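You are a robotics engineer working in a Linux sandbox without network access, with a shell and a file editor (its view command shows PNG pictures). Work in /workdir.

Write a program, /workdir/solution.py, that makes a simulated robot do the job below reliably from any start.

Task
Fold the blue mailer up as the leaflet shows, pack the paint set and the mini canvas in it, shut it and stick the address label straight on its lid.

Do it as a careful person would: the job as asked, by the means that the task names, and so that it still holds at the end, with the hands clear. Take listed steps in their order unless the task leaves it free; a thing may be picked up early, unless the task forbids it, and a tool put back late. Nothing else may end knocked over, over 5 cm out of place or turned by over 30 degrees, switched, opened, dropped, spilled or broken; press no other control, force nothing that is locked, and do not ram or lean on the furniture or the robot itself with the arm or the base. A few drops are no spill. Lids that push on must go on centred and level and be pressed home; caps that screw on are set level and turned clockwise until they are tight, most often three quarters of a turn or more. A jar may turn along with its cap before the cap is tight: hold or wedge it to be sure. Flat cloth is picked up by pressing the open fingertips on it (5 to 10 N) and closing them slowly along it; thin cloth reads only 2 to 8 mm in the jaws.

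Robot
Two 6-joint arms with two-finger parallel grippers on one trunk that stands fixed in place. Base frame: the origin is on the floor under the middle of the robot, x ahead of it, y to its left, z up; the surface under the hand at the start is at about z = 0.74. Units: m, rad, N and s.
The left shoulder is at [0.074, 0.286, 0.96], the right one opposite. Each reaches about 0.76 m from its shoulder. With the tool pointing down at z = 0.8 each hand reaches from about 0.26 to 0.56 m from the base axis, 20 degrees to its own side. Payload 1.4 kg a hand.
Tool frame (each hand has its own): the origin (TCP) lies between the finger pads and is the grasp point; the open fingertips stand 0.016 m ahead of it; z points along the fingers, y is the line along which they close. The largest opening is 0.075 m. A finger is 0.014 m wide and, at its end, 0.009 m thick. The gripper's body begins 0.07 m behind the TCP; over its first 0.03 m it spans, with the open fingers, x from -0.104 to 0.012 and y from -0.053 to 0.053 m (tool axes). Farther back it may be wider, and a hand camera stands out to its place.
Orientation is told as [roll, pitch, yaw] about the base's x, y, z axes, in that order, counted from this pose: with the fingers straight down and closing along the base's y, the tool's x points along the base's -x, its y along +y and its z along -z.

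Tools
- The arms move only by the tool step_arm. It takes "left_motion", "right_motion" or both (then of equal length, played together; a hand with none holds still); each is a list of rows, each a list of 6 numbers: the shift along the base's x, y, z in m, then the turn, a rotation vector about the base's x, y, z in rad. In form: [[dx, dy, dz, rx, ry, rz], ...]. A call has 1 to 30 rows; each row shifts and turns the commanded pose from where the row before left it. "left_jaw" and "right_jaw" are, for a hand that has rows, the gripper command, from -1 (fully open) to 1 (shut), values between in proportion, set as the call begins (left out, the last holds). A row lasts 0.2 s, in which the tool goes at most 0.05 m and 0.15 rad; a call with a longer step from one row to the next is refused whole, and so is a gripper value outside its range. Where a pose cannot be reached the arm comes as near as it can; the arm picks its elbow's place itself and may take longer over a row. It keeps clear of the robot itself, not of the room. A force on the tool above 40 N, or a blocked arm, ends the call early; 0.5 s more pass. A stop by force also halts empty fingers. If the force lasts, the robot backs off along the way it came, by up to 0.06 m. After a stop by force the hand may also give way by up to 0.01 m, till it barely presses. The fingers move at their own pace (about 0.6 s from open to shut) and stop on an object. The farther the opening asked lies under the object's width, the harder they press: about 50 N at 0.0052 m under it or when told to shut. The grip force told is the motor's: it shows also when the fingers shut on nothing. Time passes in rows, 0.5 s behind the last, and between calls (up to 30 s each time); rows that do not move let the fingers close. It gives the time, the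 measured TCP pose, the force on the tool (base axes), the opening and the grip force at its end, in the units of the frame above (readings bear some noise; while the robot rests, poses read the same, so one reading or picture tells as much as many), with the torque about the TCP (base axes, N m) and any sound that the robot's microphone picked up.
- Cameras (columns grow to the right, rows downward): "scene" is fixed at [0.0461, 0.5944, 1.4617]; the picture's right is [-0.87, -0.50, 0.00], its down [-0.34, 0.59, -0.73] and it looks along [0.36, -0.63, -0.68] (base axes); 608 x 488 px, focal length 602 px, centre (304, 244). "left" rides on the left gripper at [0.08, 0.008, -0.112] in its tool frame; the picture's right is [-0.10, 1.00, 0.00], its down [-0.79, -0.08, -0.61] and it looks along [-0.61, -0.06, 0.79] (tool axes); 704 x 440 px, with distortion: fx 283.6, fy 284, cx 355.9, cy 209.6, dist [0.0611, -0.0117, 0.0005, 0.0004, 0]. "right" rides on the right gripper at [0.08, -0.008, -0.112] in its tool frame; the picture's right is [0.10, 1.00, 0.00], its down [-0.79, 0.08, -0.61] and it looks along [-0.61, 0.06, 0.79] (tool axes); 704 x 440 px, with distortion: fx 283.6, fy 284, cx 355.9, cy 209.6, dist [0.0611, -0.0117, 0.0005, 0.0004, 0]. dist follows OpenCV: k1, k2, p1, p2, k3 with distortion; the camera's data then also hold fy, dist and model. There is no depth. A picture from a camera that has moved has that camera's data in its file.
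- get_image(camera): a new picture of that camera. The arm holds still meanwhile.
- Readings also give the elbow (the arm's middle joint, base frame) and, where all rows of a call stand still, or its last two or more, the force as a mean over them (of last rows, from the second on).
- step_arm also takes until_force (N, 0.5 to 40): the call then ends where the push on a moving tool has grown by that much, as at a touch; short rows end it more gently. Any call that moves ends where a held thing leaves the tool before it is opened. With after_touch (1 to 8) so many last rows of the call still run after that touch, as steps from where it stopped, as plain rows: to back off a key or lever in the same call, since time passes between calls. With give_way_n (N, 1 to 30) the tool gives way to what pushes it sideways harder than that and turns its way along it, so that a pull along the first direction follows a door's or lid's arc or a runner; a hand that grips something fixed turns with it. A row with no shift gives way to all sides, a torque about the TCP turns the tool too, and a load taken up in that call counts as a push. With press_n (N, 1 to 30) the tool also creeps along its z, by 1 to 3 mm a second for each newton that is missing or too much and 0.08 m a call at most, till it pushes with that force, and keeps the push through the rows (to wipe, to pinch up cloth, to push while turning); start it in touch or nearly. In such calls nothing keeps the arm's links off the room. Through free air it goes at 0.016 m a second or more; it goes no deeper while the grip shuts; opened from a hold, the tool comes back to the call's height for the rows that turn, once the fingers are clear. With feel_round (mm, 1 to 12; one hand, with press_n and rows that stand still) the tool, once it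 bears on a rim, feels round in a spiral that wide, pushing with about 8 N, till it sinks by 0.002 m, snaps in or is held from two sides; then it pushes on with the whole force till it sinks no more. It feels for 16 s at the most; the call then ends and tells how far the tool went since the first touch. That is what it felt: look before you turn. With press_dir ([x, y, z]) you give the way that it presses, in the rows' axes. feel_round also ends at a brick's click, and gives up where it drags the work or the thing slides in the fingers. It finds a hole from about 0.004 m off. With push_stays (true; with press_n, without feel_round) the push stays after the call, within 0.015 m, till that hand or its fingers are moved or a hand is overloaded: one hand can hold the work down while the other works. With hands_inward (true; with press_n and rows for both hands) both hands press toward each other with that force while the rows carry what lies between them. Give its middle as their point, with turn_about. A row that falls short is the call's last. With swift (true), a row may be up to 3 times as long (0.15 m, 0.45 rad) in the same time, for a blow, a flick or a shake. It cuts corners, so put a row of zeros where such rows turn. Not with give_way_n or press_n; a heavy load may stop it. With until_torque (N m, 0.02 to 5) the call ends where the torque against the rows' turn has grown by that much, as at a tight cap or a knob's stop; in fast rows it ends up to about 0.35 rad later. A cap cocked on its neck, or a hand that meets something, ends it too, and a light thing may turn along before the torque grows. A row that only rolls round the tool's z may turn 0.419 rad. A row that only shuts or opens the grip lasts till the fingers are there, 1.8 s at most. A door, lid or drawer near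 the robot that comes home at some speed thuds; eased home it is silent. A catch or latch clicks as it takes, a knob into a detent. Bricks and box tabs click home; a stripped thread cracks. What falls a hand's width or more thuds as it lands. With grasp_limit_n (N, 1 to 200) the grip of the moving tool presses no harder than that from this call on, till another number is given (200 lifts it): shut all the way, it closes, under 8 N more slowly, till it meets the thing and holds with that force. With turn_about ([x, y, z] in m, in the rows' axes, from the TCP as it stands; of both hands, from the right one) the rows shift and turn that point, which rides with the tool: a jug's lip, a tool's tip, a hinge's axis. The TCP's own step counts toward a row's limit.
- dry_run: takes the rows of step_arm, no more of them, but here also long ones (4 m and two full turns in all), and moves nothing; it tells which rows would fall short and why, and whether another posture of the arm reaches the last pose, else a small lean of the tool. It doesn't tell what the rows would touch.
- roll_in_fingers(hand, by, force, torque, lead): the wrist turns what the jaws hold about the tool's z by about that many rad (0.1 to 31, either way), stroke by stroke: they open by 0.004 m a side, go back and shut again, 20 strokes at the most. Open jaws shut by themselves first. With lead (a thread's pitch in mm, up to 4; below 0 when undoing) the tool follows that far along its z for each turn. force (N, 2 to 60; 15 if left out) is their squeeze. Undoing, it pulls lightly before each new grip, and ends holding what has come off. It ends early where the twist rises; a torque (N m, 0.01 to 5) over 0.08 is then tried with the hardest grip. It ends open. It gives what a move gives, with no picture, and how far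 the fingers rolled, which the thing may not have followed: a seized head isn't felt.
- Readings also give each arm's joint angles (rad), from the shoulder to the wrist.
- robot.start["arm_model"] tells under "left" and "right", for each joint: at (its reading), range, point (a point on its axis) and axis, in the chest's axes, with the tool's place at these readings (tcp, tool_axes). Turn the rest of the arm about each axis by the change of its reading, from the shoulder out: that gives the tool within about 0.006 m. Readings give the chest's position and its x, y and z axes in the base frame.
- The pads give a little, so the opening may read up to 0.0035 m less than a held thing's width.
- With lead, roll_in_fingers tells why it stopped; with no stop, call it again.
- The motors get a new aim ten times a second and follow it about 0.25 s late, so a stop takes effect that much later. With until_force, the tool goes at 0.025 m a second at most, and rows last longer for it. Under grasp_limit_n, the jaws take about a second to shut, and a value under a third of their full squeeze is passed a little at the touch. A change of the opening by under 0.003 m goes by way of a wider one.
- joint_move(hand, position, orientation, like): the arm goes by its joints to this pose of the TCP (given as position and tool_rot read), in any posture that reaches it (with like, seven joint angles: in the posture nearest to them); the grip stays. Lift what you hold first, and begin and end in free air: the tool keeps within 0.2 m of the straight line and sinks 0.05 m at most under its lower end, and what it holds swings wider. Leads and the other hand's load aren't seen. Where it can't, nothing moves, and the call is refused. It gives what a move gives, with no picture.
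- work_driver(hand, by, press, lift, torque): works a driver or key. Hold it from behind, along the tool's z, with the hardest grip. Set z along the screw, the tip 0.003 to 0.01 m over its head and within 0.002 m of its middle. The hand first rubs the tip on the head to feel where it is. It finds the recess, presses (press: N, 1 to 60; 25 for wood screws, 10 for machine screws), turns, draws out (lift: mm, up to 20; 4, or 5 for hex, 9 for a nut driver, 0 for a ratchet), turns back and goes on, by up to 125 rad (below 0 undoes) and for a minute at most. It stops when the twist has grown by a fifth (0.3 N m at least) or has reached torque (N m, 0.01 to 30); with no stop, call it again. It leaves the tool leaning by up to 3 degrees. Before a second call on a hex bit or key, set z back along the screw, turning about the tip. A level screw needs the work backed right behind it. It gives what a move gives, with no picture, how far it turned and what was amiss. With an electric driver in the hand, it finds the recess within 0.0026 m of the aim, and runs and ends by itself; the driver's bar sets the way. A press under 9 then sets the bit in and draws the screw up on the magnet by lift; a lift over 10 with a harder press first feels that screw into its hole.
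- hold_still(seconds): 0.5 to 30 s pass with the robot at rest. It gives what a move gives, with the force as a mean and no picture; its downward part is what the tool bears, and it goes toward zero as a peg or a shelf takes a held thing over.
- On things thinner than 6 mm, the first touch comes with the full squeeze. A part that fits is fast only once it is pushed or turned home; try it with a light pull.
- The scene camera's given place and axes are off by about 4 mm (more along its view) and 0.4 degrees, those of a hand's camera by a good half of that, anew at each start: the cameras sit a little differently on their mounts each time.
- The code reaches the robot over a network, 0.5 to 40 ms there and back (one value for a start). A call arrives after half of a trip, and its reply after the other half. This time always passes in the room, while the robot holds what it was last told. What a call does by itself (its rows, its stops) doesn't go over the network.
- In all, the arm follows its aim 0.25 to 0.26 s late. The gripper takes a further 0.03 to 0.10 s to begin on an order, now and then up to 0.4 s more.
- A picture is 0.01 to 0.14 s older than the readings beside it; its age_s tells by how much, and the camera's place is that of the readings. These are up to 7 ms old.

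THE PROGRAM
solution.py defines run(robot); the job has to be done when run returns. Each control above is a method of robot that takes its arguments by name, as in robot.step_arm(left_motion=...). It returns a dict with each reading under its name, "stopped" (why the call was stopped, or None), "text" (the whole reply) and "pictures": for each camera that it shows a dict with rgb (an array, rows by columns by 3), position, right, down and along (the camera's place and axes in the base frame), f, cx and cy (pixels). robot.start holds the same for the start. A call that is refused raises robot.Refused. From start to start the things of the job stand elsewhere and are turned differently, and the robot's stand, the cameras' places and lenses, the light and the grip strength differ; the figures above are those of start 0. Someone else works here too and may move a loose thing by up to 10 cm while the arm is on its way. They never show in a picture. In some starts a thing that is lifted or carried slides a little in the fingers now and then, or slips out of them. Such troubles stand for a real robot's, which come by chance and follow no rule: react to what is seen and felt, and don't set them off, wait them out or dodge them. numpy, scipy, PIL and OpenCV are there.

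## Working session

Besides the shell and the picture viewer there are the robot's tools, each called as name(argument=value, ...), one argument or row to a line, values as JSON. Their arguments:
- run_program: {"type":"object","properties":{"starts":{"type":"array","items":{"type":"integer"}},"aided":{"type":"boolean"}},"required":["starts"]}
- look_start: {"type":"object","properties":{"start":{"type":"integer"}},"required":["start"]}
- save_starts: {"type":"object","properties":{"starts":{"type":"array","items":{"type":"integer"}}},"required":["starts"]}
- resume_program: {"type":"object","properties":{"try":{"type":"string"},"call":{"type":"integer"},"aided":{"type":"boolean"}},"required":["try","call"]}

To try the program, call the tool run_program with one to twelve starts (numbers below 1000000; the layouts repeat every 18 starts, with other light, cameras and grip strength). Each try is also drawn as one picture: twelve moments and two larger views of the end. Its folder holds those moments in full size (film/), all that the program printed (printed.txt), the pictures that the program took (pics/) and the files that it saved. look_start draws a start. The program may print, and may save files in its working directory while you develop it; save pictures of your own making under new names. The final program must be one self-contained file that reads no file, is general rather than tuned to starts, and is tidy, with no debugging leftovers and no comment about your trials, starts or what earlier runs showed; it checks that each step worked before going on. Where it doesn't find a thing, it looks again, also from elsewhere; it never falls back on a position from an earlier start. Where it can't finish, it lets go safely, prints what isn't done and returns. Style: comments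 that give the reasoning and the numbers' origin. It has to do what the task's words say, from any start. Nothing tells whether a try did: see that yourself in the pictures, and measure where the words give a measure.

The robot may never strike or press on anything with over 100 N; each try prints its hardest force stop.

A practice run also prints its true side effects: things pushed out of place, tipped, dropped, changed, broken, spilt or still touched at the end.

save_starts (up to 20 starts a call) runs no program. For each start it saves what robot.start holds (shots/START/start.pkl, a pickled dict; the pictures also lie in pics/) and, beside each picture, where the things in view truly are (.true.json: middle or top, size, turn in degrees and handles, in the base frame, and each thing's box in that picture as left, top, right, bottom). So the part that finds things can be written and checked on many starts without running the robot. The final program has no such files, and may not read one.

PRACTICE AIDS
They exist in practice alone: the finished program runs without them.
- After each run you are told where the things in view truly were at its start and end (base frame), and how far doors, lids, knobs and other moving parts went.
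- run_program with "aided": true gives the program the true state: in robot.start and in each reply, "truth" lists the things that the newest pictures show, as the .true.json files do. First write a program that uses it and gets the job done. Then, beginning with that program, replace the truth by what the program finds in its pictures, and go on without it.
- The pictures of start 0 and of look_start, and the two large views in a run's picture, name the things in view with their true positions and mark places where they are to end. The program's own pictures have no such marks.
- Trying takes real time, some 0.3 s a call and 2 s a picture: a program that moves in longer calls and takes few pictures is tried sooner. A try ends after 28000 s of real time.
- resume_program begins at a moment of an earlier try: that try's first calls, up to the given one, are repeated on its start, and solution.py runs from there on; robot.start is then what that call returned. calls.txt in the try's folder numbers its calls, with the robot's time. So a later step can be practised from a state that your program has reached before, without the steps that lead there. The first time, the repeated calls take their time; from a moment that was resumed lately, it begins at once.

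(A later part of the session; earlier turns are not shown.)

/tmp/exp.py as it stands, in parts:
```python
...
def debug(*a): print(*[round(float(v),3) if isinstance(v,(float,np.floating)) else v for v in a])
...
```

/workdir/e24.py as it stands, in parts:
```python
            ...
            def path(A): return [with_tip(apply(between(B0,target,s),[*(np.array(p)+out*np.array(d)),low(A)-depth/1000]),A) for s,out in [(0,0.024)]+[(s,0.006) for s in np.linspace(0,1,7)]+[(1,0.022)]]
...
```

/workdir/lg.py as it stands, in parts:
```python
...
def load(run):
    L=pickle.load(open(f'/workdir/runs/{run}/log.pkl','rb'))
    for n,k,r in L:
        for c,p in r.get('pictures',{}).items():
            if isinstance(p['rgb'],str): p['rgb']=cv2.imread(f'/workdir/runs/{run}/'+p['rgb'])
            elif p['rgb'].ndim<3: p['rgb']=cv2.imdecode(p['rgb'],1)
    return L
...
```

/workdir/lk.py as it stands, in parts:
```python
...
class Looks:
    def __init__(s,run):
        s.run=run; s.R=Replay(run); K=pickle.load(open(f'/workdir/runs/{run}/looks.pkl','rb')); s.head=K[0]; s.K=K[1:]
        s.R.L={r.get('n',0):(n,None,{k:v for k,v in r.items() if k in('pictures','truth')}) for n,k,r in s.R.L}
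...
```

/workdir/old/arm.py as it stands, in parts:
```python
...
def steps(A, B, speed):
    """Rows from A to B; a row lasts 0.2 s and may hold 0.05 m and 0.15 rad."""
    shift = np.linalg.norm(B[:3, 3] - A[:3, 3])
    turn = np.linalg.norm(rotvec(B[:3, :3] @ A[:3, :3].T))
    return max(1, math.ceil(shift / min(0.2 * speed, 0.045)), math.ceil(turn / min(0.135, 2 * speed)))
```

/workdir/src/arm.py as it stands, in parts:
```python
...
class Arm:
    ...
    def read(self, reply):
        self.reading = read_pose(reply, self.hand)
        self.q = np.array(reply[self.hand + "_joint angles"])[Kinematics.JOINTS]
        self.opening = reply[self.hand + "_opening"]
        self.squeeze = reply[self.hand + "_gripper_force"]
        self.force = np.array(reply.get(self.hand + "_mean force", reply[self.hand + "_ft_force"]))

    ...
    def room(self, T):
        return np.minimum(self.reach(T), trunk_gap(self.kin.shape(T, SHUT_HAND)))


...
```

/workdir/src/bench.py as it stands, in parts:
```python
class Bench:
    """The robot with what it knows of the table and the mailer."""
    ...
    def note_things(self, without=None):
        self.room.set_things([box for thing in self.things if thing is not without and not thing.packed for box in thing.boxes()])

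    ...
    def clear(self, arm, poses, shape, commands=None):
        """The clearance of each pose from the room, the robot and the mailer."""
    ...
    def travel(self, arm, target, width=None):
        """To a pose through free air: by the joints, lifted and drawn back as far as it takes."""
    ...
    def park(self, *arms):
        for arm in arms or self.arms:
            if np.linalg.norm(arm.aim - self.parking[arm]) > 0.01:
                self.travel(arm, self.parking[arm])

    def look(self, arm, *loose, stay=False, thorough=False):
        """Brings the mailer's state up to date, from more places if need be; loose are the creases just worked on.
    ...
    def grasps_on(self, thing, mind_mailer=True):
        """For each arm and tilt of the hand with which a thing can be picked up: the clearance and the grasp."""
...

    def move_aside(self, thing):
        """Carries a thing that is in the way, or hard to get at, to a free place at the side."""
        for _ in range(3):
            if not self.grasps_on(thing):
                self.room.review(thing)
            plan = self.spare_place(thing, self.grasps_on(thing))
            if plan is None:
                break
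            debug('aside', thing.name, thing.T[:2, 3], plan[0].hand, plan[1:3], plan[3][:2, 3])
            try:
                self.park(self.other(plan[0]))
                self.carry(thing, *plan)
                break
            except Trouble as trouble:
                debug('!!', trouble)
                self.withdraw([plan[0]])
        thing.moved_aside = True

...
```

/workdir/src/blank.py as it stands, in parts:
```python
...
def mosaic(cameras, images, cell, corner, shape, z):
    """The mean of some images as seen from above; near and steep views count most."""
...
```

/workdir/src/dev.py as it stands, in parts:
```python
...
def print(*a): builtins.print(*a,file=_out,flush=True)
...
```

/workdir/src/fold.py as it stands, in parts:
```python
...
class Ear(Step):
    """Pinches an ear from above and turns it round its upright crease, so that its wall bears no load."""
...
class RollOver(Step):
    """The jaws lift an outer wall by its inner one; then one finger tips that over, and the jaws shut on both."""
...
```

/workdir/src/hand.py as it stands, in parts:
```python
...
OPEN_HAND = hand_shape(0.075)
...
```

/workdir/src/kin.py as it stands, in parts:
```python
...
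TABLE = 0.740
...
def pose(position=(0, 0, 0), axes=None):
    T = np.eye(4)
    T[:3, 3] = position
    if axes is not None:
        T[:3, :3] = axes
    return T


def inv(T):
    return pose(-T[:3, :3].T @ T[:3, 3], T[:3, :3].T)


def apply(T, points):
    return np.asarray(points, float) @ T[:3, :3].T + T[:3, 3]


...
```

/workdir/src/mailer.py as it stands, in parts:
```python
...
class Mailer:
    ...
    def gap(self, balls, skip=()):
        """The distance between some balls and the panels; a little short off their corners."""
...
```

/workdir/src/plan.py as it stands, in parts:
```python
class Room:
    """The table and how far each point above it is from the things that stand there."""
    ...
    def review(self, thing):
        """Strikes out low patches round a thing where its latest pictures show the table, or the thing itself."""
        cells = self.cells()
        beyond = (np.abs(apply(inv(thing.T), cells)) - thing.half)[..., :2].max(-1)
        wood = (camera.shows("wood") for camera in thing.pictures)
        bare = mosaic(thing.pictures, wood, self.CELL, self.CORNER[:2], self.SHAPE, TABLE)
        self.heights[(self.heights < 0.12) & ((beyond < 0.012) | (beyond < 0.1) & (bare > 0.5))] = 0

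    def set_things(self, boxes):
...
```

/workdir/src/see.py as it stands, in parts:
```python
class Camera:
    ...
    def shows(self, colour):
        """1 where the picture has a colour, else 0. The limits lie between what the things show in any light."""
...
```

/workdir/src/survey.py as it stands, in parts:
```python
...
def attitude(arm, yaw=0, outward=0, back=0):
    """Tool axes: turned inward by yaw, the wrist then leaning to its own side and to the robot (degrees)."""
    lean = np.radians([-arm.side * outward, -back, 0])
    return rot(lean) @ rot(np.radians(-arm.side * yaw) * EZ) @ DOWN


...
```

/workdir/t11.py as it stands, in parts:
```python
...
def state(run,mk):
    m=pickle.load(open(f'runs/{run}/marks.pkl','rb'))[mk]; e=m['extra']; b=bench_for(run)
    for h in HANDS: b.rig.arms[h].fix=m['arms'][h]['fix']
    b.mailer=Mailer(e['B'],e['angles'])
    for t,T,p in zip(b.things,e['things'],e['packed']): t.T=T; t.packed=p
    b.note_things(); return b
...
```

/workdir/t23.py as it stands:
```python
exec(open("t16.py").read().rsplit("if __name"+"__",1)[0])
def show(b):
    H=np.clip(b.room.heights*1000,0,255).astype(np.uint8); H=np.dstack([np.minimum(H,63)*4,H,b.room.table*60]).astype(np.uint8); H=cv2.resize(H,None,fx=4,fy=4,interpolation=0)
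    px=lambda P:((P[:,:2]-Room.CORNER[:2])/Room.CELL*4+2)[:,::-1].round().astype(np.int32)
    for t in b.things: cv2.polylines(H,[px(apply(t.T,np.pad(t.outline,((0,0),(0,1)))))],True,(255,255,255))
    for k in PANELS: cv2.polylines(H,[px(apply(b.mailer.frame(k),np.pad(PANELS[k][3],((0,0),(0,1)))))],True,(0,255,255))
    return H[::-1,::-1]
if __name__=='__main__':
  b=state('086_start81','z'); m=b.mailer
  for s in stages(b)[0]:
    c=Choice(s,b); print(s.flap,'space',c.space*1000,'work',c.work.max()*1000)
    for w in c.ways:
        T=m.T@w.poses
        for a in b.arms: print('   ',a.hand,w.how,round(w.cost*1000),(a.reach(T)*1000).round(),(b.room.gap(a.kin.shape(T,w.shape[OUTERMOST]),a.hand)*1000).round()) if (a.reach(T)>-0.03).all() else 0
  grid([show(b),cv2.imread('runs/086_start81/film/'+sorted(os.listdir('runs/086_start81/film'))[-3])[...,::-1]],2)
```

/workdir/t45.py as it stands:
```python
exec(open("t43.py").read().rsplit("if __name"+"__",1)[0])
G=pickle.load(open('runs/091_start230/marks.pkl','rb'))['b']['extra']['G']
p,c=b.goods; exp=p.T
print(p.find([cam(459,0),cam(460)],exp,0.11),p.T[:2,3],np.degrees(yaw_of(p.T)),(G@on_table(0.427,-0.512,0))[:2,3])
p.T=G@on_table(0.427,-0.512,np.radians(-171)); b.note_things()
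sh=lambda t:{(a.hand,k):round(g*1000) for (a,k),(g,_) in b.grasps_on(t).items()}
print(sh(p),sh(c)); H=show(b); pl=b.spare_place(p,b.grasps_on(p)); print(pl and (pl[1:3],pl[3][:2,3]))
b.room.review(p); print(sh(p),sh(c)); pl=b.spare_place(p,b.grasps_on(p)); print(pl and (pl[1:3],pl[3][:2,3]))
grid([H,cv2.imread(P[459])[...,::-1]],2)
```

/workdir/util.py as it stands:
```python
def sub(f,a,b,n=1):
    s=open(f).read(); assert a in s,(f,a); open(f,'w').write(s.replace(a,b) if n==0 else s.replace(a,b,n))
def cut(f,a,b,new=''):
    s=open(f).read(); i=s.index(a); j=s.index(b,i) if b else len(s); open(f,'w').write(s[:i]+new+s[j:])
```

```bash
cd /workdir && export OMP_NUM_THREADS=1 OPENBLAS_NUM_THREADS=1 && cat > /tmp/p2.py <<'EOF'
import sys; sys.path.insert(0,'/workdir')
from util import sub
sub('src/plan.py','''        """Strikes out low patches round a thing where its latest pictures show the table, or the thing itself."""
        cells = self.cells()
        beyond = (np.abs(apply(inv(thing.T), cells)) - thing.half)[..., :2].max(-1)
        wood = (camera.shows("wood") for camera in thing.pictures)
        bare = mosaic(thing.pictures, wood, self.CELL, self.CORNER[:2], self.SHAPE, TABLE)
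        self.heights[(self.heights < 0.12) & ((beyond < 0.012) | (beyond < 0.1) & (bare > 0.5))] = 0
''','''        """Strikes out patches round a thing where its latest pictures show the table, or the thing itself."""
        beyond = (np.abs(apply(inv(thing.T), self.cells())) - thing.half)[..., :2].max(-1)
        wood = [camera.shows("wood") for camera in thing.pictures]
        bare, open_above = (mosaic(thing.pictures, wood, self.CELL, self.CORNER[:2], self.SHAPE, TABLE + z) > 0.5
                            for z in (0, 0.04))
        # The table also shows under a leaning leaflet, so what was mapped as tall takes more to strike out.
        self.heights[(beyond < 0.012) | (beyond < 0.13) & bare & (open_above | (self.heights < 0.12))] = 0
''',1)
sub('src/bench.py','''    def move_aside(self, thing):
        """Carries a thing that is in the way, or hard to get at, to a free place at the side."""
        for _ in range(3):
            if not self.grasps_on(thing):
                self.room.review(thing)
''','''    def inspect(self, thing):
        """Shadows can hem a thing in on the map; this looks at its place from above, and from two sides."""
        arm = self.rig.left if thing.T[1, 3] > 0 else self.rig.right
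        self.park()
        for yaw in (-40, 40):
            poses = [pose([min(thing.T[0, 3], 0.44) - back, thing.T[1, 3] * share, 0.94], attitude(arm, yaw))
                     for back, share in itertools.product((0, 0.05, 0.1), (1, 0.85))]
            with contextlib.suppress(Trouble, StopIteration):
                self.travel(arm, next(T for T in poses if arm.room(T) > 0.012 and self.clear(arm, [T], OPEN_HAND)[0] > 0.02))
                thing.pictures.append(self.rig.look(arm.hand))
        self.room.review(thing)

    def move_aside(self, thing):
        """Carries a thing that is in the way, or hard to get at, to a free place at the side."""
        for _ in range(3):
            if not self.grasps_on(thing):
                self.inspect(thing)
''',1)
EOF
python3 /tmp/p2.py; ./b e55; python3 t45.py; cat e55.py; cat x.py; cat build.py; grep -n "mark\|^[0-9]* " runs/091_start230/printed.txt | grep -i mark | head -20
```

```text
True [ 0.45 -0.53] 3.61483266699394 [ 0.43 -0.51]
{} {('right', 0): 9, ('right', -12): 8, ('right', 12): 13, ('right', -24): 16, ('right', -36): 10}
None
{} {('right', 0): 9, ('right', -12): 8, ('right', 12): 13, ('right', -24): 16, ('right', -36): 10}
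None
_survey,_do,_look=Bench.survey,Bench.do,Rig.look
def survey(b):
    b.G=np.eye(4); b.stage=0; _survey(b); LOOKS.append(dict(scene=b.rig.scene,things=[t.T for t in b.things]))
    if aided(b):
        B,_=true_mailer(b,0); b.G=b.mailer.T@inv(B)
        for t in b.things: debug_found(b,t)
def do(b,steps):
    keep(b,'abcdefghijklmnop'[b.stage]); b.stage+=1
    try: _do(b,steps)
    except Trouble: keep(b,'z'); raise
def look(rig,name):
    c=_look(rig,name); c.n=rig.robot.n; return c
Bench.survey,Bench.do,Rig.look=survey,do,look

def short(n):
    w=n[12:].split(); s={'left':-1,'right':1}.get(w[0])
    k=' '.join(w[1:] if s else w); k={'front wall':'front','back wall':'back','tuck flap':'tuck','lid wing':'wing','outer wall':'outer','wall top':'top','inner wall':'inner'}.get(k,k)
    return (k,s) if s else k
def nm(k): return k.replace(' ','') if isinstance(k,str) else k[0].replace(' ear','E')+'+-'[k[1]<0]
def debug(*a): print(*[round(float(v),3) if isinstance(v,(float,np.floating)) else v for v in a])
def aided(b): return 'blue mailer' in b.rig.robot.truth
def sounds(b):
    r=b.rig.robot; k=getattr(r,'heard',0) if 'heard' in r.__dict__ else 0; r.heard=len(r.log)
    return ' '.join(l for _,_,x in r.log[k:] for l in x.get('text','').splitlines() if 'sound' in l.lower() or 'click' in l.lower())
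def debug_look(b,arm,*a):
    debug('  ',*a,(tip_of(inv(b.mailer.T)@arm.now())*1000).round(1),arm.force.round(0),b.rig.robot.angles())
LOOKS=[]
def true_mailer(b,since):
    r=b.rig.robot; m=r.truth['blue mailer']; yaw=np.radians(m['yaw']); B=b.mailer.T
    if np.cos(yaw)*B[0,0]+np.sin(yaw)*B[1,0]<0: yaw+=np.pi
    return b.G@on_table(*m['centre'][:2],yaw),{short(n):t['now'] for n,t in r.truth.items() if 'now' in t and t['n']>=since}
def debug_fit(b,fit,count):
    import sys
    r=b.rig.robot; e=''; rec=dict(cams=[(s.camera.n,s.camera.arm.hand if s.camera.arm else 'scene',s.calibrated,np.packbits(s.camera.hidden)) for s in fit.sights],before=(mailer_of(fit.expected).T,mailer_of(fit.expected).angles),fit=(fit.mailer.T,fit.mailer.angles),loose=[n for n,l in zip(NAMES,fit.loose) if l],count=count,n=r.n,by=sys._getframe(2).f_code.co_qualname)
    ch=' '.join(f'{nm(k)}={v:.0f}' for k,v in fit.mailer.angles.items() if k in rec['loose'] or abs(v-rec['before'][1][k])>8)
    if aided(b):
        T,A=true_mailer(b,r.n-1); d=inv(T)@fit.mailer.T; true=Mailer(T,fit.mailer.angles|A); rec.update(after=(T,true.angles),seen=list(A),tilt=r.truth['blue mailer']['tilt'],G=b.G)
        p=1000*np.linalg.norm(d[:2,3]); y=np.degrees(yaw_of(d))
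        bad=[f'{nm(k)}:{true.slope(k):.0f}/{fit.mailer.slope(k):.0f}' for k in A if k[0]!='top' and abs(true.slope(k)-fit.mailer.slope(k))>8 and not (k[0]=='inner' and true.locked(k[1]) and fit.mailer.locked(k[1]))]
        if p>4 or abs(y)>2: bad.insert(0,f'pos {p:.0f},{y:.0f}')
        e=('ERR '+' '.join(bad) if bad else '')+' | '+r.angles()+(f" tilt {rec['tilt']}" if rec['tilt']>2 else '')
    LOOKS.append(rec); debug('   look',count,f'{fit.misfit:.2f}',fit.mailer.T[:2,3].round(3),round(np.degrees(yaw_of(fit.mailer.T))),ch,'?'+','.join(map(nm,fit.open_questions())) if fit.open_questions() else '',e,sounds(b))
def debug_found(b,thing):
    r=b.rig.robot; t=[v for n,v in r.truth.items() if n.endswith(thing.name) and 'centre' in v]; p=apply(inv(b.mailer.T),thing.T[:3,3])*1000
    debug('   find',thing.name,p.round(),'packed'*int(thing.packed),*([((thing.T[:3,3]-apply(b.G,t[0]['centre']))*1000).round()[:2],round((np.degrees(yaw_of(inv(b.G)@thing.T))-t[0]['yaw']+45)%90-45),t[0]['tilt'] or '',r.n-t[0]['n']] if t else []))
def keep(b,name):
    mark(b.rig,name,B=b.mailer.T,G=b.G,angles=b.mailer.angles,heights=b.room.heights.astype(np.float16),table=b.room.table,things=[t.T for t in b.things],packed=[t.packed for t in b.things]); print('  t',round([x['t'] for _,_,x in b.rig.robot.log if 't' in x][-1]),'cpu',round(time.process_time()))
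def label_note(b,arm,*a):
    r=b.rig.robot; t=r.truth.get('address label'); M=b.mailer.T
    if t: debug('  ',*a,(tip_of(inv(M)@arm.now())*1000).round(),round(arm.opening*1000,1),(apply(inv(M)@b.G,t['centre'])*1000).round(),round((t['yaw']-np.degrees(yaw_of(inv(b.G)@M)))%180,1),t['tilt'],r.n-t['n'],sounds(b))
def ang(b,*names): return [b.rig.robot.truth.get('blue mailer '+n,{}).get('now') for n in names]
def debug_side(b,arm,side,*a):
    s='right ' if side>0 else 'left '
    debug('  ',*a,ang(b,s+'outer wall',s+'wall top',s+'inner wall'),round(arm.opening*1000,1),round(arm.squeeze),round(arm.force[2]),sounds(b))
def debug_lid(b,arm,*a):
    M=b.mailer.T; T=inv(M)@arm.now(); y=T[:3,1]*np.sign(T[1,1])
    debug('  ',*a,ang(b,'back wall','lid','tuck flap','left lid wing','right lid wing','front wall'),((tip_of(T)+y*arm.opening/2)*1000).round()[1:],(arm.force@M[:3,:3]).round(),round(arm.opening*1000),round(arm.squeeze),(apply(inv(M)@b.G,b.rig.robot.truth['blue mailer']['centre'])*1000).round()[:2] if aided(b) else '',sounds(b))
import sys,pickle,base64
# build.py exp.py [run mark]...
mods=[l.strip() for l in open('src/ORDER')]
s=''.join(open(f'src/{m}.py').read() for m in mods)
s+='\nN0=0\nSTATE=None\n'+open('src/dev.py').read()
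for run,mk in zip(sys.argv[2::2],sys.argv[3::2]):
    m=pickle.load(open(f'runs/{run}/marks.pkl','rb'))[mk]
    s+=f"\nif __import__('os').getcwd().endswith('start{run.split('start')[1]}'):\n    STATE=pickle.loads(base64.b64decode({base64.b64encode(pickle.dumps(m))!r}))\n    N0={m['n']}\n"
    print('resume',run,m['n'])
s+=open(sys.argv[1]).read()
compile(s,'solution.py','exec')
open('solution.py','w').write(s)
```

```bash
cd /workdir && export OMP_NUM_THREADS=1 OPENBLAS_NUM_THREADS=1 && cat src/dev.py; cat > t47.py <<'EOF'
exec(open("t23.py").read().rsplit("if __name"+"__",1)[0])
b=state('091_start230','g')
for x in (0.22,0.3,0.38,0.46,0.54):
    row=[]
    for y in (-0.6,-0.5,-0.35,-0.15,0.15,0.35,0.5):
        arm=b.rig.left if y>0 else b.rig.right; s=''
        for yaw in (-40,40):
            poses=[pose([min(x,0.44)-back,y*share,0.94],attitude(arm,yaw)) for back,share in itertools.product((0,0.05,0.1),(1,0.85))]
            s+=str(next((k for k,T in enumerate(poses) if arm.room(T)>0.012 and b.clear(arm,[T],OPEN_HAND)[0]>0.02),'-'))
        row.append(s)
    print(x,row)
for r in ('091_start230','091_start245'):
    M=pickle.load(open(f'runs/{r}/marks.pkl','rb')); print({k:m['n'] for k,m in M.items()})
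EOF
python3 t47.py; grep -n "^def run" -A25 x.py e55.py | head -60
```

```text
import pickle,base64,builtins,traceback,time
np.set_printoptions(precision=2,suppress=True,linewidth=200)
_out=open('out.txt','w')
def print(*a): builtins.print(*a,file=_out,flush=True)
class Rec:
    """development only: records all replies"""
    def __init__(s, robot):
        s.r=robot; s.start=robot.start; s.Refused=robot.Refused; s.log=[('start',{},robot.start)]; s.n=N0; s.truth={}; s.marks={}; s.last={}
        s.see(robot.start)
    def see(s,r):
        for t in r.get('truth',[]): s.truth[t['name']]=dict(t,n=s.n)
    def __getattr__(s,name):
        f=getattr(s.r,name)
        def g(**k):
            s.n+=1; r=f(**k); s.see(r)
            rr=dict(r,n=s.n)
            if 'pictures' in rr:
                rr['pictures']={c:dict(p,rgb=s.keep(p['rgb'])) for c,p in rr['pictures'].items()}
            s.log.append((name,k,rr)); return r
        return g
    def keep(s,rgb):
        name=f'p{s.n}.png'; cv2.imwrite(name,np.asarray(rgb),[cv2.IMWRITE_PNG_COMPRESSION,1]); return name
    def angles(s):
        return ' '.join(f"{''.join(w[0] for w in n[12:].split())}={t['now']:.0f}" for n,t in sorted(s.truth.items()) if 'now' in t and t['n']==s.n and abs(t['now']-s.last.get(n,0))>1.5 and not s.last.update({n:t['now']}))
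    def save(s): pickle.dump(s.log,open('log.pkl','wb')); pickle.dump(LOOKS,open('looks.pkl','wb'))
def mark(rig,name,**extra):
    r=rig.robot; d={h:{k:v for k,v in a.__dict__.items() if k!='kin'} for h,a in rig.arms.items()}
    r.marks[name]=dict(n=r.n,arms=d,kin={h:a.kin.__dict__ for h,a in rig.arms.items()},extra=extra,scene=rig.scene)
    r.marks[name]=pickle.loads(pickle.dumps(r.marks[name]))
    pickle.dump(r.marks,open('marks.pkl','wb')); print('== mark',name,r.n)
job=run
def run(robot):
    rec=Rec(robot)
    try: job(rec)
    except Exception: print(traceback.format_exc()); builtins.print('EXC')
    finally: rec.save()
0.22 ['10', '04', '00', '2-', '00', '00', '00']
0.3 ['01', '00', '00', '--', '00', '00', '00']
0.38 ['53', '11', '00', '--', '00', '00', '00']
0.46 ['55', '31', '00', '--', '02', '00', '11']
0.54 ['55', '31', '00', '--', '02', '00', '11']
{'a': 85, 'b': 469, 'c': 523, 'd': 556, 'e': 602, 'f': 720, 'g': 747, 'h': 762, 'i': 777, 'j': 819, 'k': 839}
{'a': 98, 'b': 486, 'c': 524, 'd': 567, 'e': 621, 'f': 733, 'g': 764, 'h': 785, 'i': 803, 'j': 846, 'k': 866}
```

```bash
cd /workdir && export OMP_NUM_THREADS=1 OPENBLAS_NUM_THREADS=1 && python3 - <<'EOF'
from util import sub
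sub('src/bench.py','''thing.T[1, 3] * share, 0.94], attitude(arm, yaw))
                     for back, share in itertools.product((0, 0.05, 0.1), (1, 0.85))]''','''thing.T[1, 3] * share, z], attitude(arm, yaw))
                     for z, back, share in itertools.product((0.94, 1.0), (0, 0.05, 0.1), (1, 0.85))]''',1)
EOF
grep -l STATE e5*.py; cat $(grep -l STATE e5*.py | tail -1); grep -n "class Rig" -A32 src/arm.py
```

```text
95:class Rig:
96-    """Both arms, moved along lists of true poses."""
97-
98-    def __init__(self, robot):
99-        self.robot = robot
100-        self.arms = {h: Arm(robot.start, h) for h in HANDS}
101-        self.left, self.right = self.arms["left"], self.arms["right"]
102-        self.clicks = 0
103-        self.scene = Camera(robot.start["pictures"]["scene"]).T
104-
105-    def take(self, reply):
106-        self.clicks += "click" in reply["text"]
107-        for arm in self.arms.values():
108-            arm.read(reply)
109-        return reply
110-
111-    def play(self, paths, jaws=None, again=1, **options):
112-        """Each path is a list of true poses, one a row.
113-
114-        The jolt of jaws that close under load can pass for an overload; the rows are taken up again so many times.
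115-        """
116-        count = max(len(p) for p in paths.values())
117-        paths = {arm: list(path) + [path[-1]] * (count - len(path)) for arm, path in paths.items()}
118-        commands = {arm: [] for arm in paths}
119-        for arm, path in paths.items():
120-            for target in path:
121-                command, found = arm.solve(target)
122-                if arm.kin.margin(found) < -0.04:
123-                    raise Trouble(f"the {arm.hand} hand can't reach {np.round(target[:3, 3], 3)}")
124-                commands[arm].append(command)
125-        first = 0
126-        while first < count:
127-            last = min(first + 24, count)
```

```bash
cd /workdir && export OMP_NUM_THREADS=1 OPENBLAS_NUM_THREADS=1 && grep -l STATE *.py; sed -n 1,40p src/arm.py; grep -n "def bench_for" -A22 *.py | head -40
```

```text
build.py
mock.py
solution.py


class Trouble(Exception):
    """A step that didn't work."""


class Arm:
    """One arm: its readings, its command, and the calibration that turns readings into true poses."""
    # Calibration: joint offsets, sag per N m of weight, shift and tilt of the shoulder, camera mount.
    SPREAD = np.r_[np.radians([2, 2, 2, 3, 2, 2]), np.radians([0.001, 0.06, 0.1, 0.25, 0.25, 0.5]),
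                   0.015, 0.008, 0.008, np.radians([0.3, 0.7]), [0.002] * 3, np.radians([0.25] * 3)]
    USUAL = np.r_[np.zeros(6), np.radians([0, 0.02, 0.03, 0.45, 0.4, 0.5]), np.zeros(11)]
    STIFFNESS = np.array([150, 250, 120, 20, 10, 12.0])   # N m a radian, from pressing on the table

    def __init__(self, start, hand):
        self.hand = hand
        self.side = 1 if hand == "left" else -1
        self.kin = Kinematics(start, hand)
        self.fix = self.USUAL.copy()
        self.command = read_pose(start, hand)
        self.read(start)
        self.mount = inv(self.reading) @ Camera(start["pictures"][hand]).T
        self.aim = self.now()
        self.load = np.zeros((0, 4))   # balls round what the hand carries, in tool axes
        self.retreat = None            # while it holds the mailer down: the way back
        self.usual_weight = self.weight(self.kin.posture(pose([0.38, 0.1 * self.side, 0.78], DOWN)))[1]

    def read(self, reply):
        self.reading = read_pose(reply, self.hand)
        self.q = np.array(reply[self.hand + "_joint angles"])[Kinematics.JOINTS]
        self.opening = reply[self.hand + "_opening"]
        self.squeeze = reply[self.hand + "_gripper_force"]
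        self.force = np.array(reply.get(self.hand + "_mean force", reply[self.hand + "_ft_force"]))

    def weight(self, q):
        """The tool's pose by the readings and the torque of the arm's own weight at each joint."""
        T, p, a = self.kin.forward(q)
        # Rough masses: their scale is absorbed by the fitted sag.
        masses = np.array([0, 1.4, 1.0, 0.45, 0.4, 0.7])
        centres = np.array([p[0], (p[1] + p[2]) / 2, (p[2] + p[3]) / 2, p[4], p[5], apply(T, [-0.04, 0, -0.09])])
t7.py:2:def bench_for(run):
t7.py-3-    f=f'/tmp/room_{run}.pkl'
t7.py-4-    if not os.path.exists(f) and not os.path.exists(f'runs/{run}/survey.pkl'):
t7.py-5-        e=pickle.load(open(f'runs/{run}/marks.pkl','rb'))['a']['extra']; pickle.dump((e['B'],e['heights'].astype(float),e['table'],e['things']),open(f,'wb'))
t7.py-6-    if not os.path.exists(f):
t7.py-7-        blank,views,truth=survey(run)
t7.py-8-        for c in views:
t7.py-9-            if c.hand:
t7.py-10-                for part in hand_parts(0.075)[:3]: c.hide(placed(c.T@inv(rig.arms[c.hand].lens()),part))
t7.py-11-        things=loose_things()
t7.py-12-        for t in things: t.find(views)
t7.py-13-        room=Room.mapped(views,blank,[t.boxes()[0] for t in things]); pickle.dump((blank,room.heights,room.table,[t.T for t in things]),open(f,'wb'))
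t7.py-14-    blank,h,tb,Ts=pickle.load(open(f,'rb')); b=Bench(rig); b.mailer=Mailer(blank); b.room=Room(h,tb)
t7.py-15-    for t,T in zip(b.things,Ts): t.T=T
t7.py-16-    b.note_things()
t7.py-17-    def slide(arm,way,st): print(' slide',arm.hand[0],way.how[0],len(st),end=''); b.mailer=b.mailer.moved(st[-1])
t7.py-18-    b.slide=slide; b.look=lambda *a,**k:None; b.park=lambda *a:None
t7.py-19-    return b
t7.py-20-def fake(f): return lambda s,b,*a: setattr(b,'mailer',f(s,b.mailer)) or print(' <'+s.name.split(' ',2)[-1]+'>',end='')
t7.py-21-Crease.run=fake(lambda s,m: m.folded({s.flap:95 if s.goal else s.ENOUGH+7}|({("front ear",1):-35,("front ear",-1):-35} if s.flap=='front' else {}) if s.end==s.flap else {s.flap:42,s.end:44}))
t7.py-22-BackWall.run=fake(lambda s,m: m.folded({"back": 90, "lid": -56, "tuck": 30,("back ear",1):-45,("back ear",-1):-45})); Ear.run=fake(lambda s,m: m.folded({s.ear:86}))
t7.py-23-RollOver.run=fake(lambda s,m: setattr(s,'clicks',1) or with_side(m,s.side,90,270).folded({('front ear',s.side):90,('back ear',s.side):90,'front':90,'back':90}))
t7.py-24-BendTuck.run=fake(lambda s,m: m.folded({'tuck':80,'lid':-58})); Shut.run=fake(lambda s,m: m.folded({'tuck':90,'lid':90}))
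```

```bash
cd /workdir && cat e55.py > e56.py && cat >> e56.py <<'EOF'
_do2=Bench.do
def do2(b,steps):
    if isinstance(steps[0],Pack):
        t=steps[0].thing; cells=Room.cells()
        beyond=(np.abs(apply(inv(t.T),cells))-t.half)[...,:2].max(-1)
        ring=(beyond>0.014)&(beyond<0.06)&(b.room.heights==0)&(b.mailer.gap(np.pad(cells,((0,0),(0,0),(0,1)))[...,None,:])>0.04)
        for o in b.things:
            if o is not t: ring&=np.linalg.norm(cells[...,:2]-o.T[:2,3],axis=-1)>0.07
        b.room.heights[ring]=0.13; t.moved_aside=False; b.note_things(); b.ring=ring
        debug('PHANTOM',t.name,ring.sum(),len(b.grasps_on(t)))
    _do2(b,steps)
Bench.do=do2
_insp=Bench.inspect
def insp(b,t):
    n=len(t.pictures); H=b.room.heights.copy(); _insp(b,t); ring=getattr(b,'ring',H<0)
    debug('INSPECT',t.name,len(t.pictures)-n,'ring left',(b.room.heights[ring]>0).sum(),'of',ring.sum(),'other cleared',((H>0)&(b.room.heights==0)&~ring).sum(),len(b.grasps_on(t)))
Bench.inspect=insp
_ew,_rw=Ear.ways,RollOver.ways
Ear.ways=lambda s,m: [] if s.wall=='back' and m.give==0 else _ew(s,m)
RollOver.ways=lambda s,m: [] if m.give<0.006 else _rw(s,m)
EOF
./b e56
```

```text
(no output)
```

run_program(
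  starts=[290,293],
  aided=true,
)

```text
start 290: the program ran to its end; ended at 1365 s after 883 calls; force stops 2, the hardest at 40 N; side effects: none; picture: runs/092_start290/film.png
truly, at the start (base frame, m): blue mailer middle [0.362, -0.122, 0.742], turned -110.0 degrees; paint set middle [0.399, -0.403, 0.749], turned 56.0 degrees; blue mailer inside top [0.365, -0.123, 0.743], turned -110.0 degrees; mini canvas middle [0.26, -0.441, 0.748], turned -75.0 degrees; address label middle [0.471, 0.217, 0.815], turned -59.0 degrees; blue mailer left front ear middle [0.326, 0.005, 0.742], turned to -0.0 degrees (shut 90.0, open 0.0); blue mailer front wall middle [0.288, -0.095, 0.742], turned to -0.0 degrees (shut 90.0, open 0.0); blue mailer right inner wall middle [0.298, -0.293, 0.742], turned to -0.0 degrees (shut 90.0, open 0.0); blue mailer right wall top middle [0.309, -0.263, 0.742], turned to -0.0 degrees (shut 90.0, open 0.0); blue mailer left outer wall middle [0.403, -0.011, 0.742], turned to -0.0 degrees (shut 90.0, open 0.0); blue mailer left wall top middle [0.414, 0.02, 0.742], turned to -0.0 degrees (shut 90.0, open 0.0); blue mailer right outer wall middle [0.321, -0.232, 0.742], turned to -0.0 degrees (shut 90.0, open 0.0); blue mailer left inner wall middle [0.425, 0.05, 0.742], turned to -0.0 degrees (shut 90.0, open 0.0); blue mailer right front ear middle [0.252, -0.195, 0.742], turned to -0.0 degrees (shut 90.0, open 0.0); blue mailer right back ear middle [0.397, -0.248, 0.742], turned to -0.0 degrees (shut 90.0, open 0.0); blue mailer left back ear middle [0.471, -0.049, 0.742], turned to -0.0 degrees (shut 90.0, open 0.0)
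truly, at the end (base frame, m): blue mailer middle [0.392, 0.01, 0.741], turned 118.0 degrees; address label middle [0.382, 0.023, 0.8], turned -62.0 degrees; easel cheek middle [0.331, -0.558, 0.827], turned -90.0 degrees; easel cheek middle [0.331, -0.6, 0.827], turned -90.0 degrees; easel parts holder middle [0.33, -0.6, 0.749], turned -90.0 degrees; cross bar middle [0.33, -0.642, 0.764], turned 0.0 degrees; label feeder middle [0.512, 0.242, 0.777], turned -59.0 degrees; blue mailer right wall top middle [0.352, 0.085, 0.801], turned to 82.1 degrees (shut 90.0, open 0.0); blue mailer right outer wall middle [0.351, 0.088, 0.771], turned to 89.6 degrees (shut 90.0, open 0.0); blue mailer right inner wall middle [0.354, 0.082, 0.773], turned to 97.2 degrees (shut 90.0, open 0.0); blue mailer right lid wing middle [0.355, 0.077, 0.777], turned to 92.0 degrees (shut 90.0, open 0.0); blue mailer left wall top middle [0.432, -0.065, 0.801], turned to 80.4 degrees (shut 90.0, open 0.0); easel foot middle [0.325, -0.785, 0.752], turned -90.0 degrees; blue mailer left outer wall middle [0.433, -0.068, 0.771], turned to 89.6 degrees (shut 90.0, open 0.0); blue mailer left lid wing middle [0.427, -0.059, 0.777], turned to 89.1 degrees (shut 90.0, open 0.0); blue mailer left inner wall middle [0.43, -0.062, 0.773], turned to 98.8 degrees (shut 90.0, open 0.0)
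truly, parts that move: blue mailer left front ear turns from 90 (shut) to 0 (open) degrees: -0 at the start, -73.2 to 144 on the way, 89.4 at the end; blue mailer front wall turns from 90 (shut) to 0 (open) degrees: -0 at the start, -0 to 159.3 on the way, 89.1 at the end; blue mailer right inner wall turns from 90 (shut) to 0 (open) degrees: -0 at the start, -0.1 to 109.5 on the way, 97.2 at the end; blue mailer right wall top turns from 90 (shut) to 0 (open) degrees: -0 at the start, -0 to 95.5 on the way, 82.1 at the end; blue mailer left outer wall turns from 90 (shut) to 0 (open) degrees: -0 at the start, -1.9 to 90.4 on the way, 89.6 at the end; blue mailer left wall top turns from 90 (shut) to 0 (open) degrees: -0 at the start, -0 to 107.9 on the way, 80.4 at the end; blue mailer right outer wall turns from 90 (shut) to 0 (open) degrees: -0 at the start, -0.6 to 90.4 on the way, 89.6 at the end; blue mailer left inner wall turns from 90 (shut) to 0 (open) degrees: -0 at the start, -0.3 to 110.9 on the way, 98.8 at the end

start 293: the program ran to its end; ended at 1030 s after 664 calls; force stops 2, the hardest at 46 N; side effects: post mailer flap is still touched; post mailer left inner is still touched; picture: runs/092_start293/film.png
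truly, at the start (base frame, m): blue mailer middle [0.421, 0.09, 0.741], turned -123.0 degrees; paint set middle [0.453, -0.285, 0.749], turned 134.0 degrees; blue mailer inside top [0.425, 0.088, 0.743], turned -123.0 degrees; mini canvas middle [0.441, -0.152, 0.748], turned 21.0 degrees; address label middle [0.399, 0.395, 0.815], turned -87.0 degrees; blue mailer right inner wall middle [0.322, -0.063, 0.741], turned to -0.0 degrees (shut 90.0, open 0.0); blue mailer right wall top middle [0.34, -0.036, 0.741], turned to -0.0 degrees (shut 90.0, open 0.0); blue mailer right outer wall middle [0.358, -0.009, 0.741], turned to -0.0 degrees (shut 90.0, open 0.0); blue mailer right back ear middle [0.429, -0.041, 0.741], turned to 0.0 degrees (shut 90.0, open 0.0); blue mailer front wall middle [0.356, 0.133, 0.741], turned to 0.0 degrees (shut 90.0, open 0.0); blue mailer right front ear middle [0.299, 0.043, 0.741], turned to -0.0 degrees (shut 90.0, open 0.0); blue mailer left front ear middle [0.414, 0.221, 0.741], turned to -0.0 degrees (shut 90.0, open 0.0); blue mailer right lid wing middle [0.499, -0.076, 0.741], turned to 0.0 degrees (shut 90.0, open 0.0); blue mailer left outer wall middle [0.485, 0.19, 0.741], turned to -0.0 degrees (shut 90.0, open 0.0); blue mailer back wall middle [0.488, 0.048, 0.741], turned to -0.0 degrees (shut 90.0, open 0.0); blue mailer left wall top middle [0.503, 0.217, 0.741], turned to -0.0 degrees (shut 90.0, open 0.0)
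truly, at the end (base frame, m): blue mailer middle [0.287, -0.339, 0.805], turned 94.0 degrees; paint set middle [0.393, -0.322, 0.749], turned -151.0 degrees; blue mailer inside top [0.283, -0.338, 0.807], turned 94.0 degrees; mini canvas middle [0.553, -0.365, 0.748], turned -30.0 degrees; address label middle [0.399, 0.395, 0.815], turned -87.0 degrees; blue mailer left inner wall middle [0.299, -0.429, 0.953], turned to 19.4 degrees (shut 90.0, open 0.0); blue mailer left wall top middle [0.296, -0.431, 0.921], turned to 11.9 degrees (shut 90.0, open 0.0); blue mailer left outer wall middle [0.293, -0.417, 0.891], turned to 22.0 degrees (shut 90.0, open 0.0); blue mailer left back ear middle [0.264, -0.383, 0.888], turned to 85.4 degrees (shut 90.0, open 0.0); blue mailer left lid wing middle [0.221, -0.324, 0.941], turned to 88.8 degrees (shut 90.0, open 0.0); blue mailer left front ear middle [0.323, -0.384, 0.883], turned to 84.3 degrees (shut 90.0, open 0.0); blue mailer lid middle [0.203, -0.279, 0.877], turned to -50.9 degrees (shut 90.0, open 0.0); blue mailer back wall middle [0.239, -0.318, 0.832], turned to 86.5 degrees (shut 90.0, open 0.0); blue mailer tuck flap middle [0.155, -0.244, 0.919], turned to 20.8 degrees (shut 90.0, open 0.0); blue mailer front wall middle [0.34, -0.321, 0.822], turned to 85.1 degrees (shut 90.0, open 0.0); blue mailer right lid wing middle [0.214, -0.212, 0.838], turned to 95.4 degrees (shut 90.0, open 0.0)
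truly, parts that move: blue mailer right inner wall turns from 90 (shut) to 0 (open) degrees: -0 at the start, -0.3 to 109.3 on the way, 85.4 at the end; blue mailer right wall top turns from 90 (shut) to 0 (open) degrees: -0 at the start, -0 to 102.1 on the way, 93.8 at the end; blue mailer right outer wall turns from 90 (shut) to 0 (open) degrees: -0 at the start, -0.2 to 90.5 on the way, 89.5 at the end; blue mailer right back ear turns from 90 (shut) to 0 (open) degrees: 0 at the start, -77.3 to 145.7 on the way, 89.4 at the end; blue mailer front wall turns from 90 (shut) to 0 (open) degrees: 0 at the start, 0 to 152.9 on the way, 85.1 at the end; blue mailer right front ear turns from 90 (shut) to 0 (open) degrees: -0 at the start, -51.9 to 141.9 on the way, 89.4 at the end; blue mailer left front ear turns from 90 (shut) to 0 (open) degrees: -0 at the start, -51.9 to 144.3 on the way, 84.3 at the end; blue mailer right lid wing turns from 90 (shut) to 0 (open) degrees: 0 at the start, 0 to 160.5 on the way, 95.4 at the end
```

```bash
cd /workdir; cat l f; grep -n "PHANTOM\|INSPECT\|aside\|!!\|Stopped\|mailer is" runs/092_start290/out.txt; echo ----; sed -n '/== mark d/,$p' runs/092_start293/out.txt | cut -c1-230
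```

```text
#!/bin/bash
# l RUN : tidy log
sed 's/np.float64//g; s/\(\.[0-9][0-9][0-9]\)[0-9]\{5,\}/\1/g; s/  */ /g; s/the force on the tool passed its limit//; s/(the readings are from after.*//; s/The microphone[^:]*://g' runs/$1/out.txt
#!/bin/bash
# f PATTERN [NNN]: filtered log
./o $2 | grep -E "^## |Trouble:|Error|$1" | sed 's/ \[-*0\.[0-9]*, -*0\.[0-9]*\] -*[0-9]*\.0//; s/the force on the tool passed its limit//; s/runs\///' | cut -c1-${W:-140}
76:aside paint set [ 0.39 -0.4 ] right (1, 0) [ 0.4  -0.46]
81:aside canvas [ 0.25 -0.44] right (1, -12) [ 0.28 -0.46]
142:PHANTOM paint set 418 0
145:INSPECT paint set 2 ring left 24 of 418 other cleared 73 6
146:aside paint set [ 0.4  -0.46] right (1, 12) [ 0.46 -0.52]
157:PHANTOM canvas 488 0
160:INSPECT canvas 2 ring left 71 of 488 other cleared 49 3
161:aside canvas [ 0.28 -0.46] right (1, 12) [ 0.46 -0.48]
216:The mailer is folded, packed, shut and labelled.
----
== mark d 461
  t 639 cpu 51
aside paint set [ 0.46 -0.28] right (1, 0) [ 0.4  -0.32]
   quality paint set 0.811
   find paint set [-263. -144.    0.]  [-3. -0.] 0  0
   quality paint set 0.739
   find paint set [-327. -116.    0.]  [-3. -0.] 0  0
   look 0 0.36 [0.49 0.02] 56    |  
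   look 1 0.31 [0.49 0.02] 56    |  
-- turn a back ear in left (-3.777063852044158, 0.0807369741824096, -1, -10) ((('outer', -1), -116, 0), (130, 14), 90)
   look 0 0.47 [0.49 0.02] 56 tuck=8 backE+=87  ERR inner+:78/87 | bw=87 rbe=86 
   look 0 0.41 [0.49 0.02] 56    |  
   look 1 0.40 [0.49 0.02] 56 tuck=19  ERR inner-:71/81 |  
station [0.44 0.  ] 108 [25.4] 33.56
   slide right ('inner', -1) 8
   look 0 0.44 [0.45 0.01] 107    | liw=38 
-- turn a back ear in right (-2.7501305457767202, 0.0807369741824096, 1, -6) ((('outer', 1), 116, -25), (50, 14), 90)
   look 0 0.41 [0.45 0.01] 108 backE-=86  ERR inner+:78/87 | lbe=86 
== mark e 524
  t 756 cpu 65
   look 0 0.41 [0.45 0.01] 108    |  
   look 1 0.41 [0.45 0.01] 108   ERR inner+:77/87 |  
-- roll a side wall over left (-26, 1, 0) (('floor', -43, 15), (160, 18), 120)
   look 0 0.47 [0.45 0.01] 108 outer+=28 top+=39 inner+=36 ?outer+,top+,inner+  | fw=88 riw=30 rwt=44 
   look 1 0.39 [0.45 0.01] 108 outer+=29 top+=39 inner+=36   |  
   rolled [87.0, 80.8, 59.0] 25.5 3 0 
   borne [87.4, 82.7, 60.9] 26.0 5 17 
   swung [88.2, 85.3, 67.2] 21.8 0 21 
   clamp 5.0 [90.5, 86.4, 76.7] 13.5 42 27 
   look 0 0.47 [ 0.46 -0.01] 106 outer+=55 top+=61 inner+=49   | fw=85 riw=47 row=57 rwt=58 
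   look 0 0.41 [ 0.45 -0.01] 106    | row=55 
   look 1 0.44 [ 0.45 -0.01] 106   ERR inner+:149/160 | riw=44 row=51 rwt=54 
-- roll a side wall over left (16, 1, 0) ((('outer', -1), -116, 0), (130, 14), 90)
   rolled [86.8, 79.1, 59.6] 27.8 1 0 
   borne [88.6, 94.9, 56.2] 26.4 6 14 
   swung [88.9, 91.8, 68.8] 21.6 2 1 
   clamp 5.0 [89.9, 70.8, 109.3] 8.5 27 8 
   ease 8.6 [89.9, 70.3, 109.0] 9.1 43 0 
   drag [90.1, 79.5, 100.8] 9.4 6 6 
   clamp 12.0 [89.6, 79.5, 99.7] 12.2 0 -2 
   ease 8.4 [89.6, 80.2, 100.2] 9.4 5 0 heard: click
   look 0 0.57 [ 0.46 -0.01] 106 outer+=90 top+=90 inner+=90 ?outer+,top+,inner+  | rbe=89 riw=99 row=90 rwt=80 
   look 1 0.50 [ 0.46 -0.01] 106 outer+=90 top+=90 inner+=90   |  
   look 0 0.45 [ 0.46 -0.01] 106    |  
   look 1 0.44 [ 0.46 -0.01] 106    |  
-- roll a side wall over right (26, -1, 7) (('floor', 43, -20), (0, 27), 0)
  stop 1 stopped in row 3 (left hand): the force on the tool passed its limit at 46 
!! the jaws lost the side wall
   look 0 84.46 [0.28 0.13] 46 outer-=0 top-=44 inner-=45 ?floor,wing+,outer+,inner+,outer-,top-,inner- ERR pos 459,-48 outer-:21/0 inner-:52/89 | liw=19 low=21 lwt=12 l=-52 tilt 42 
   look 1 3.97 [0.3  0.15] 178 front=106 back=64 outer-=90 top-=90 inner-=90 ?floor,front,back,lid,tuck,wing+,outer+,top+,inner+,backE-,wing-,outer-,top-,inner- ERR pos 109,8 front:85/106 outer-:24/90 back:86/64 lid:35/6 inner-:66
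   look 2 3.78 [ 0.31 -0.01] 33 floor=0 front=81 back=99 lid=-91 tuck=95 frontE+=23 backE+=80 wing+=104 outer+=83 top+=70 inner+=68 frontE-=-60 backE-=11 wing-=10 outer-=0 top-=0 inner-=0 ?floor,front,back,lid,tuck,frontE+,backE+,
   look 3 3.41 [ 0.31 -0.01] 34 floor=0 front=83 back=96 lid=-90 tuck=90 frontE+=85 backE+=88 wing+=106 outer+=79 top+=18 inner+=15 frontE-=92 backE-=87 wing-=12 outer-=46 top-=61 inner-=56 ?floor,front,back,lid,tuck,frontE+,backE
   look 4 3.10 [ 0.32 -0.01] 34 floor=0 front=84 back=93 lid=14 tuck=-10 frontE+=88 backE+=94 wing+=112 outer+=83 top+=12 inner+=13 frontE-=88 backE-=89 wing-=122 outer-=44 top-=63 inner-=58 ?floor,front,back,lid,frontE+,backE+,wi
== mark z 661
  t 1025 cpu 149
Stopped because the mailer can't be made out. Not done: roll a side wall over, bend the tuck flap, pack the paint set, pack the canvas, shut the lid, stick the label on, press the label down.
```

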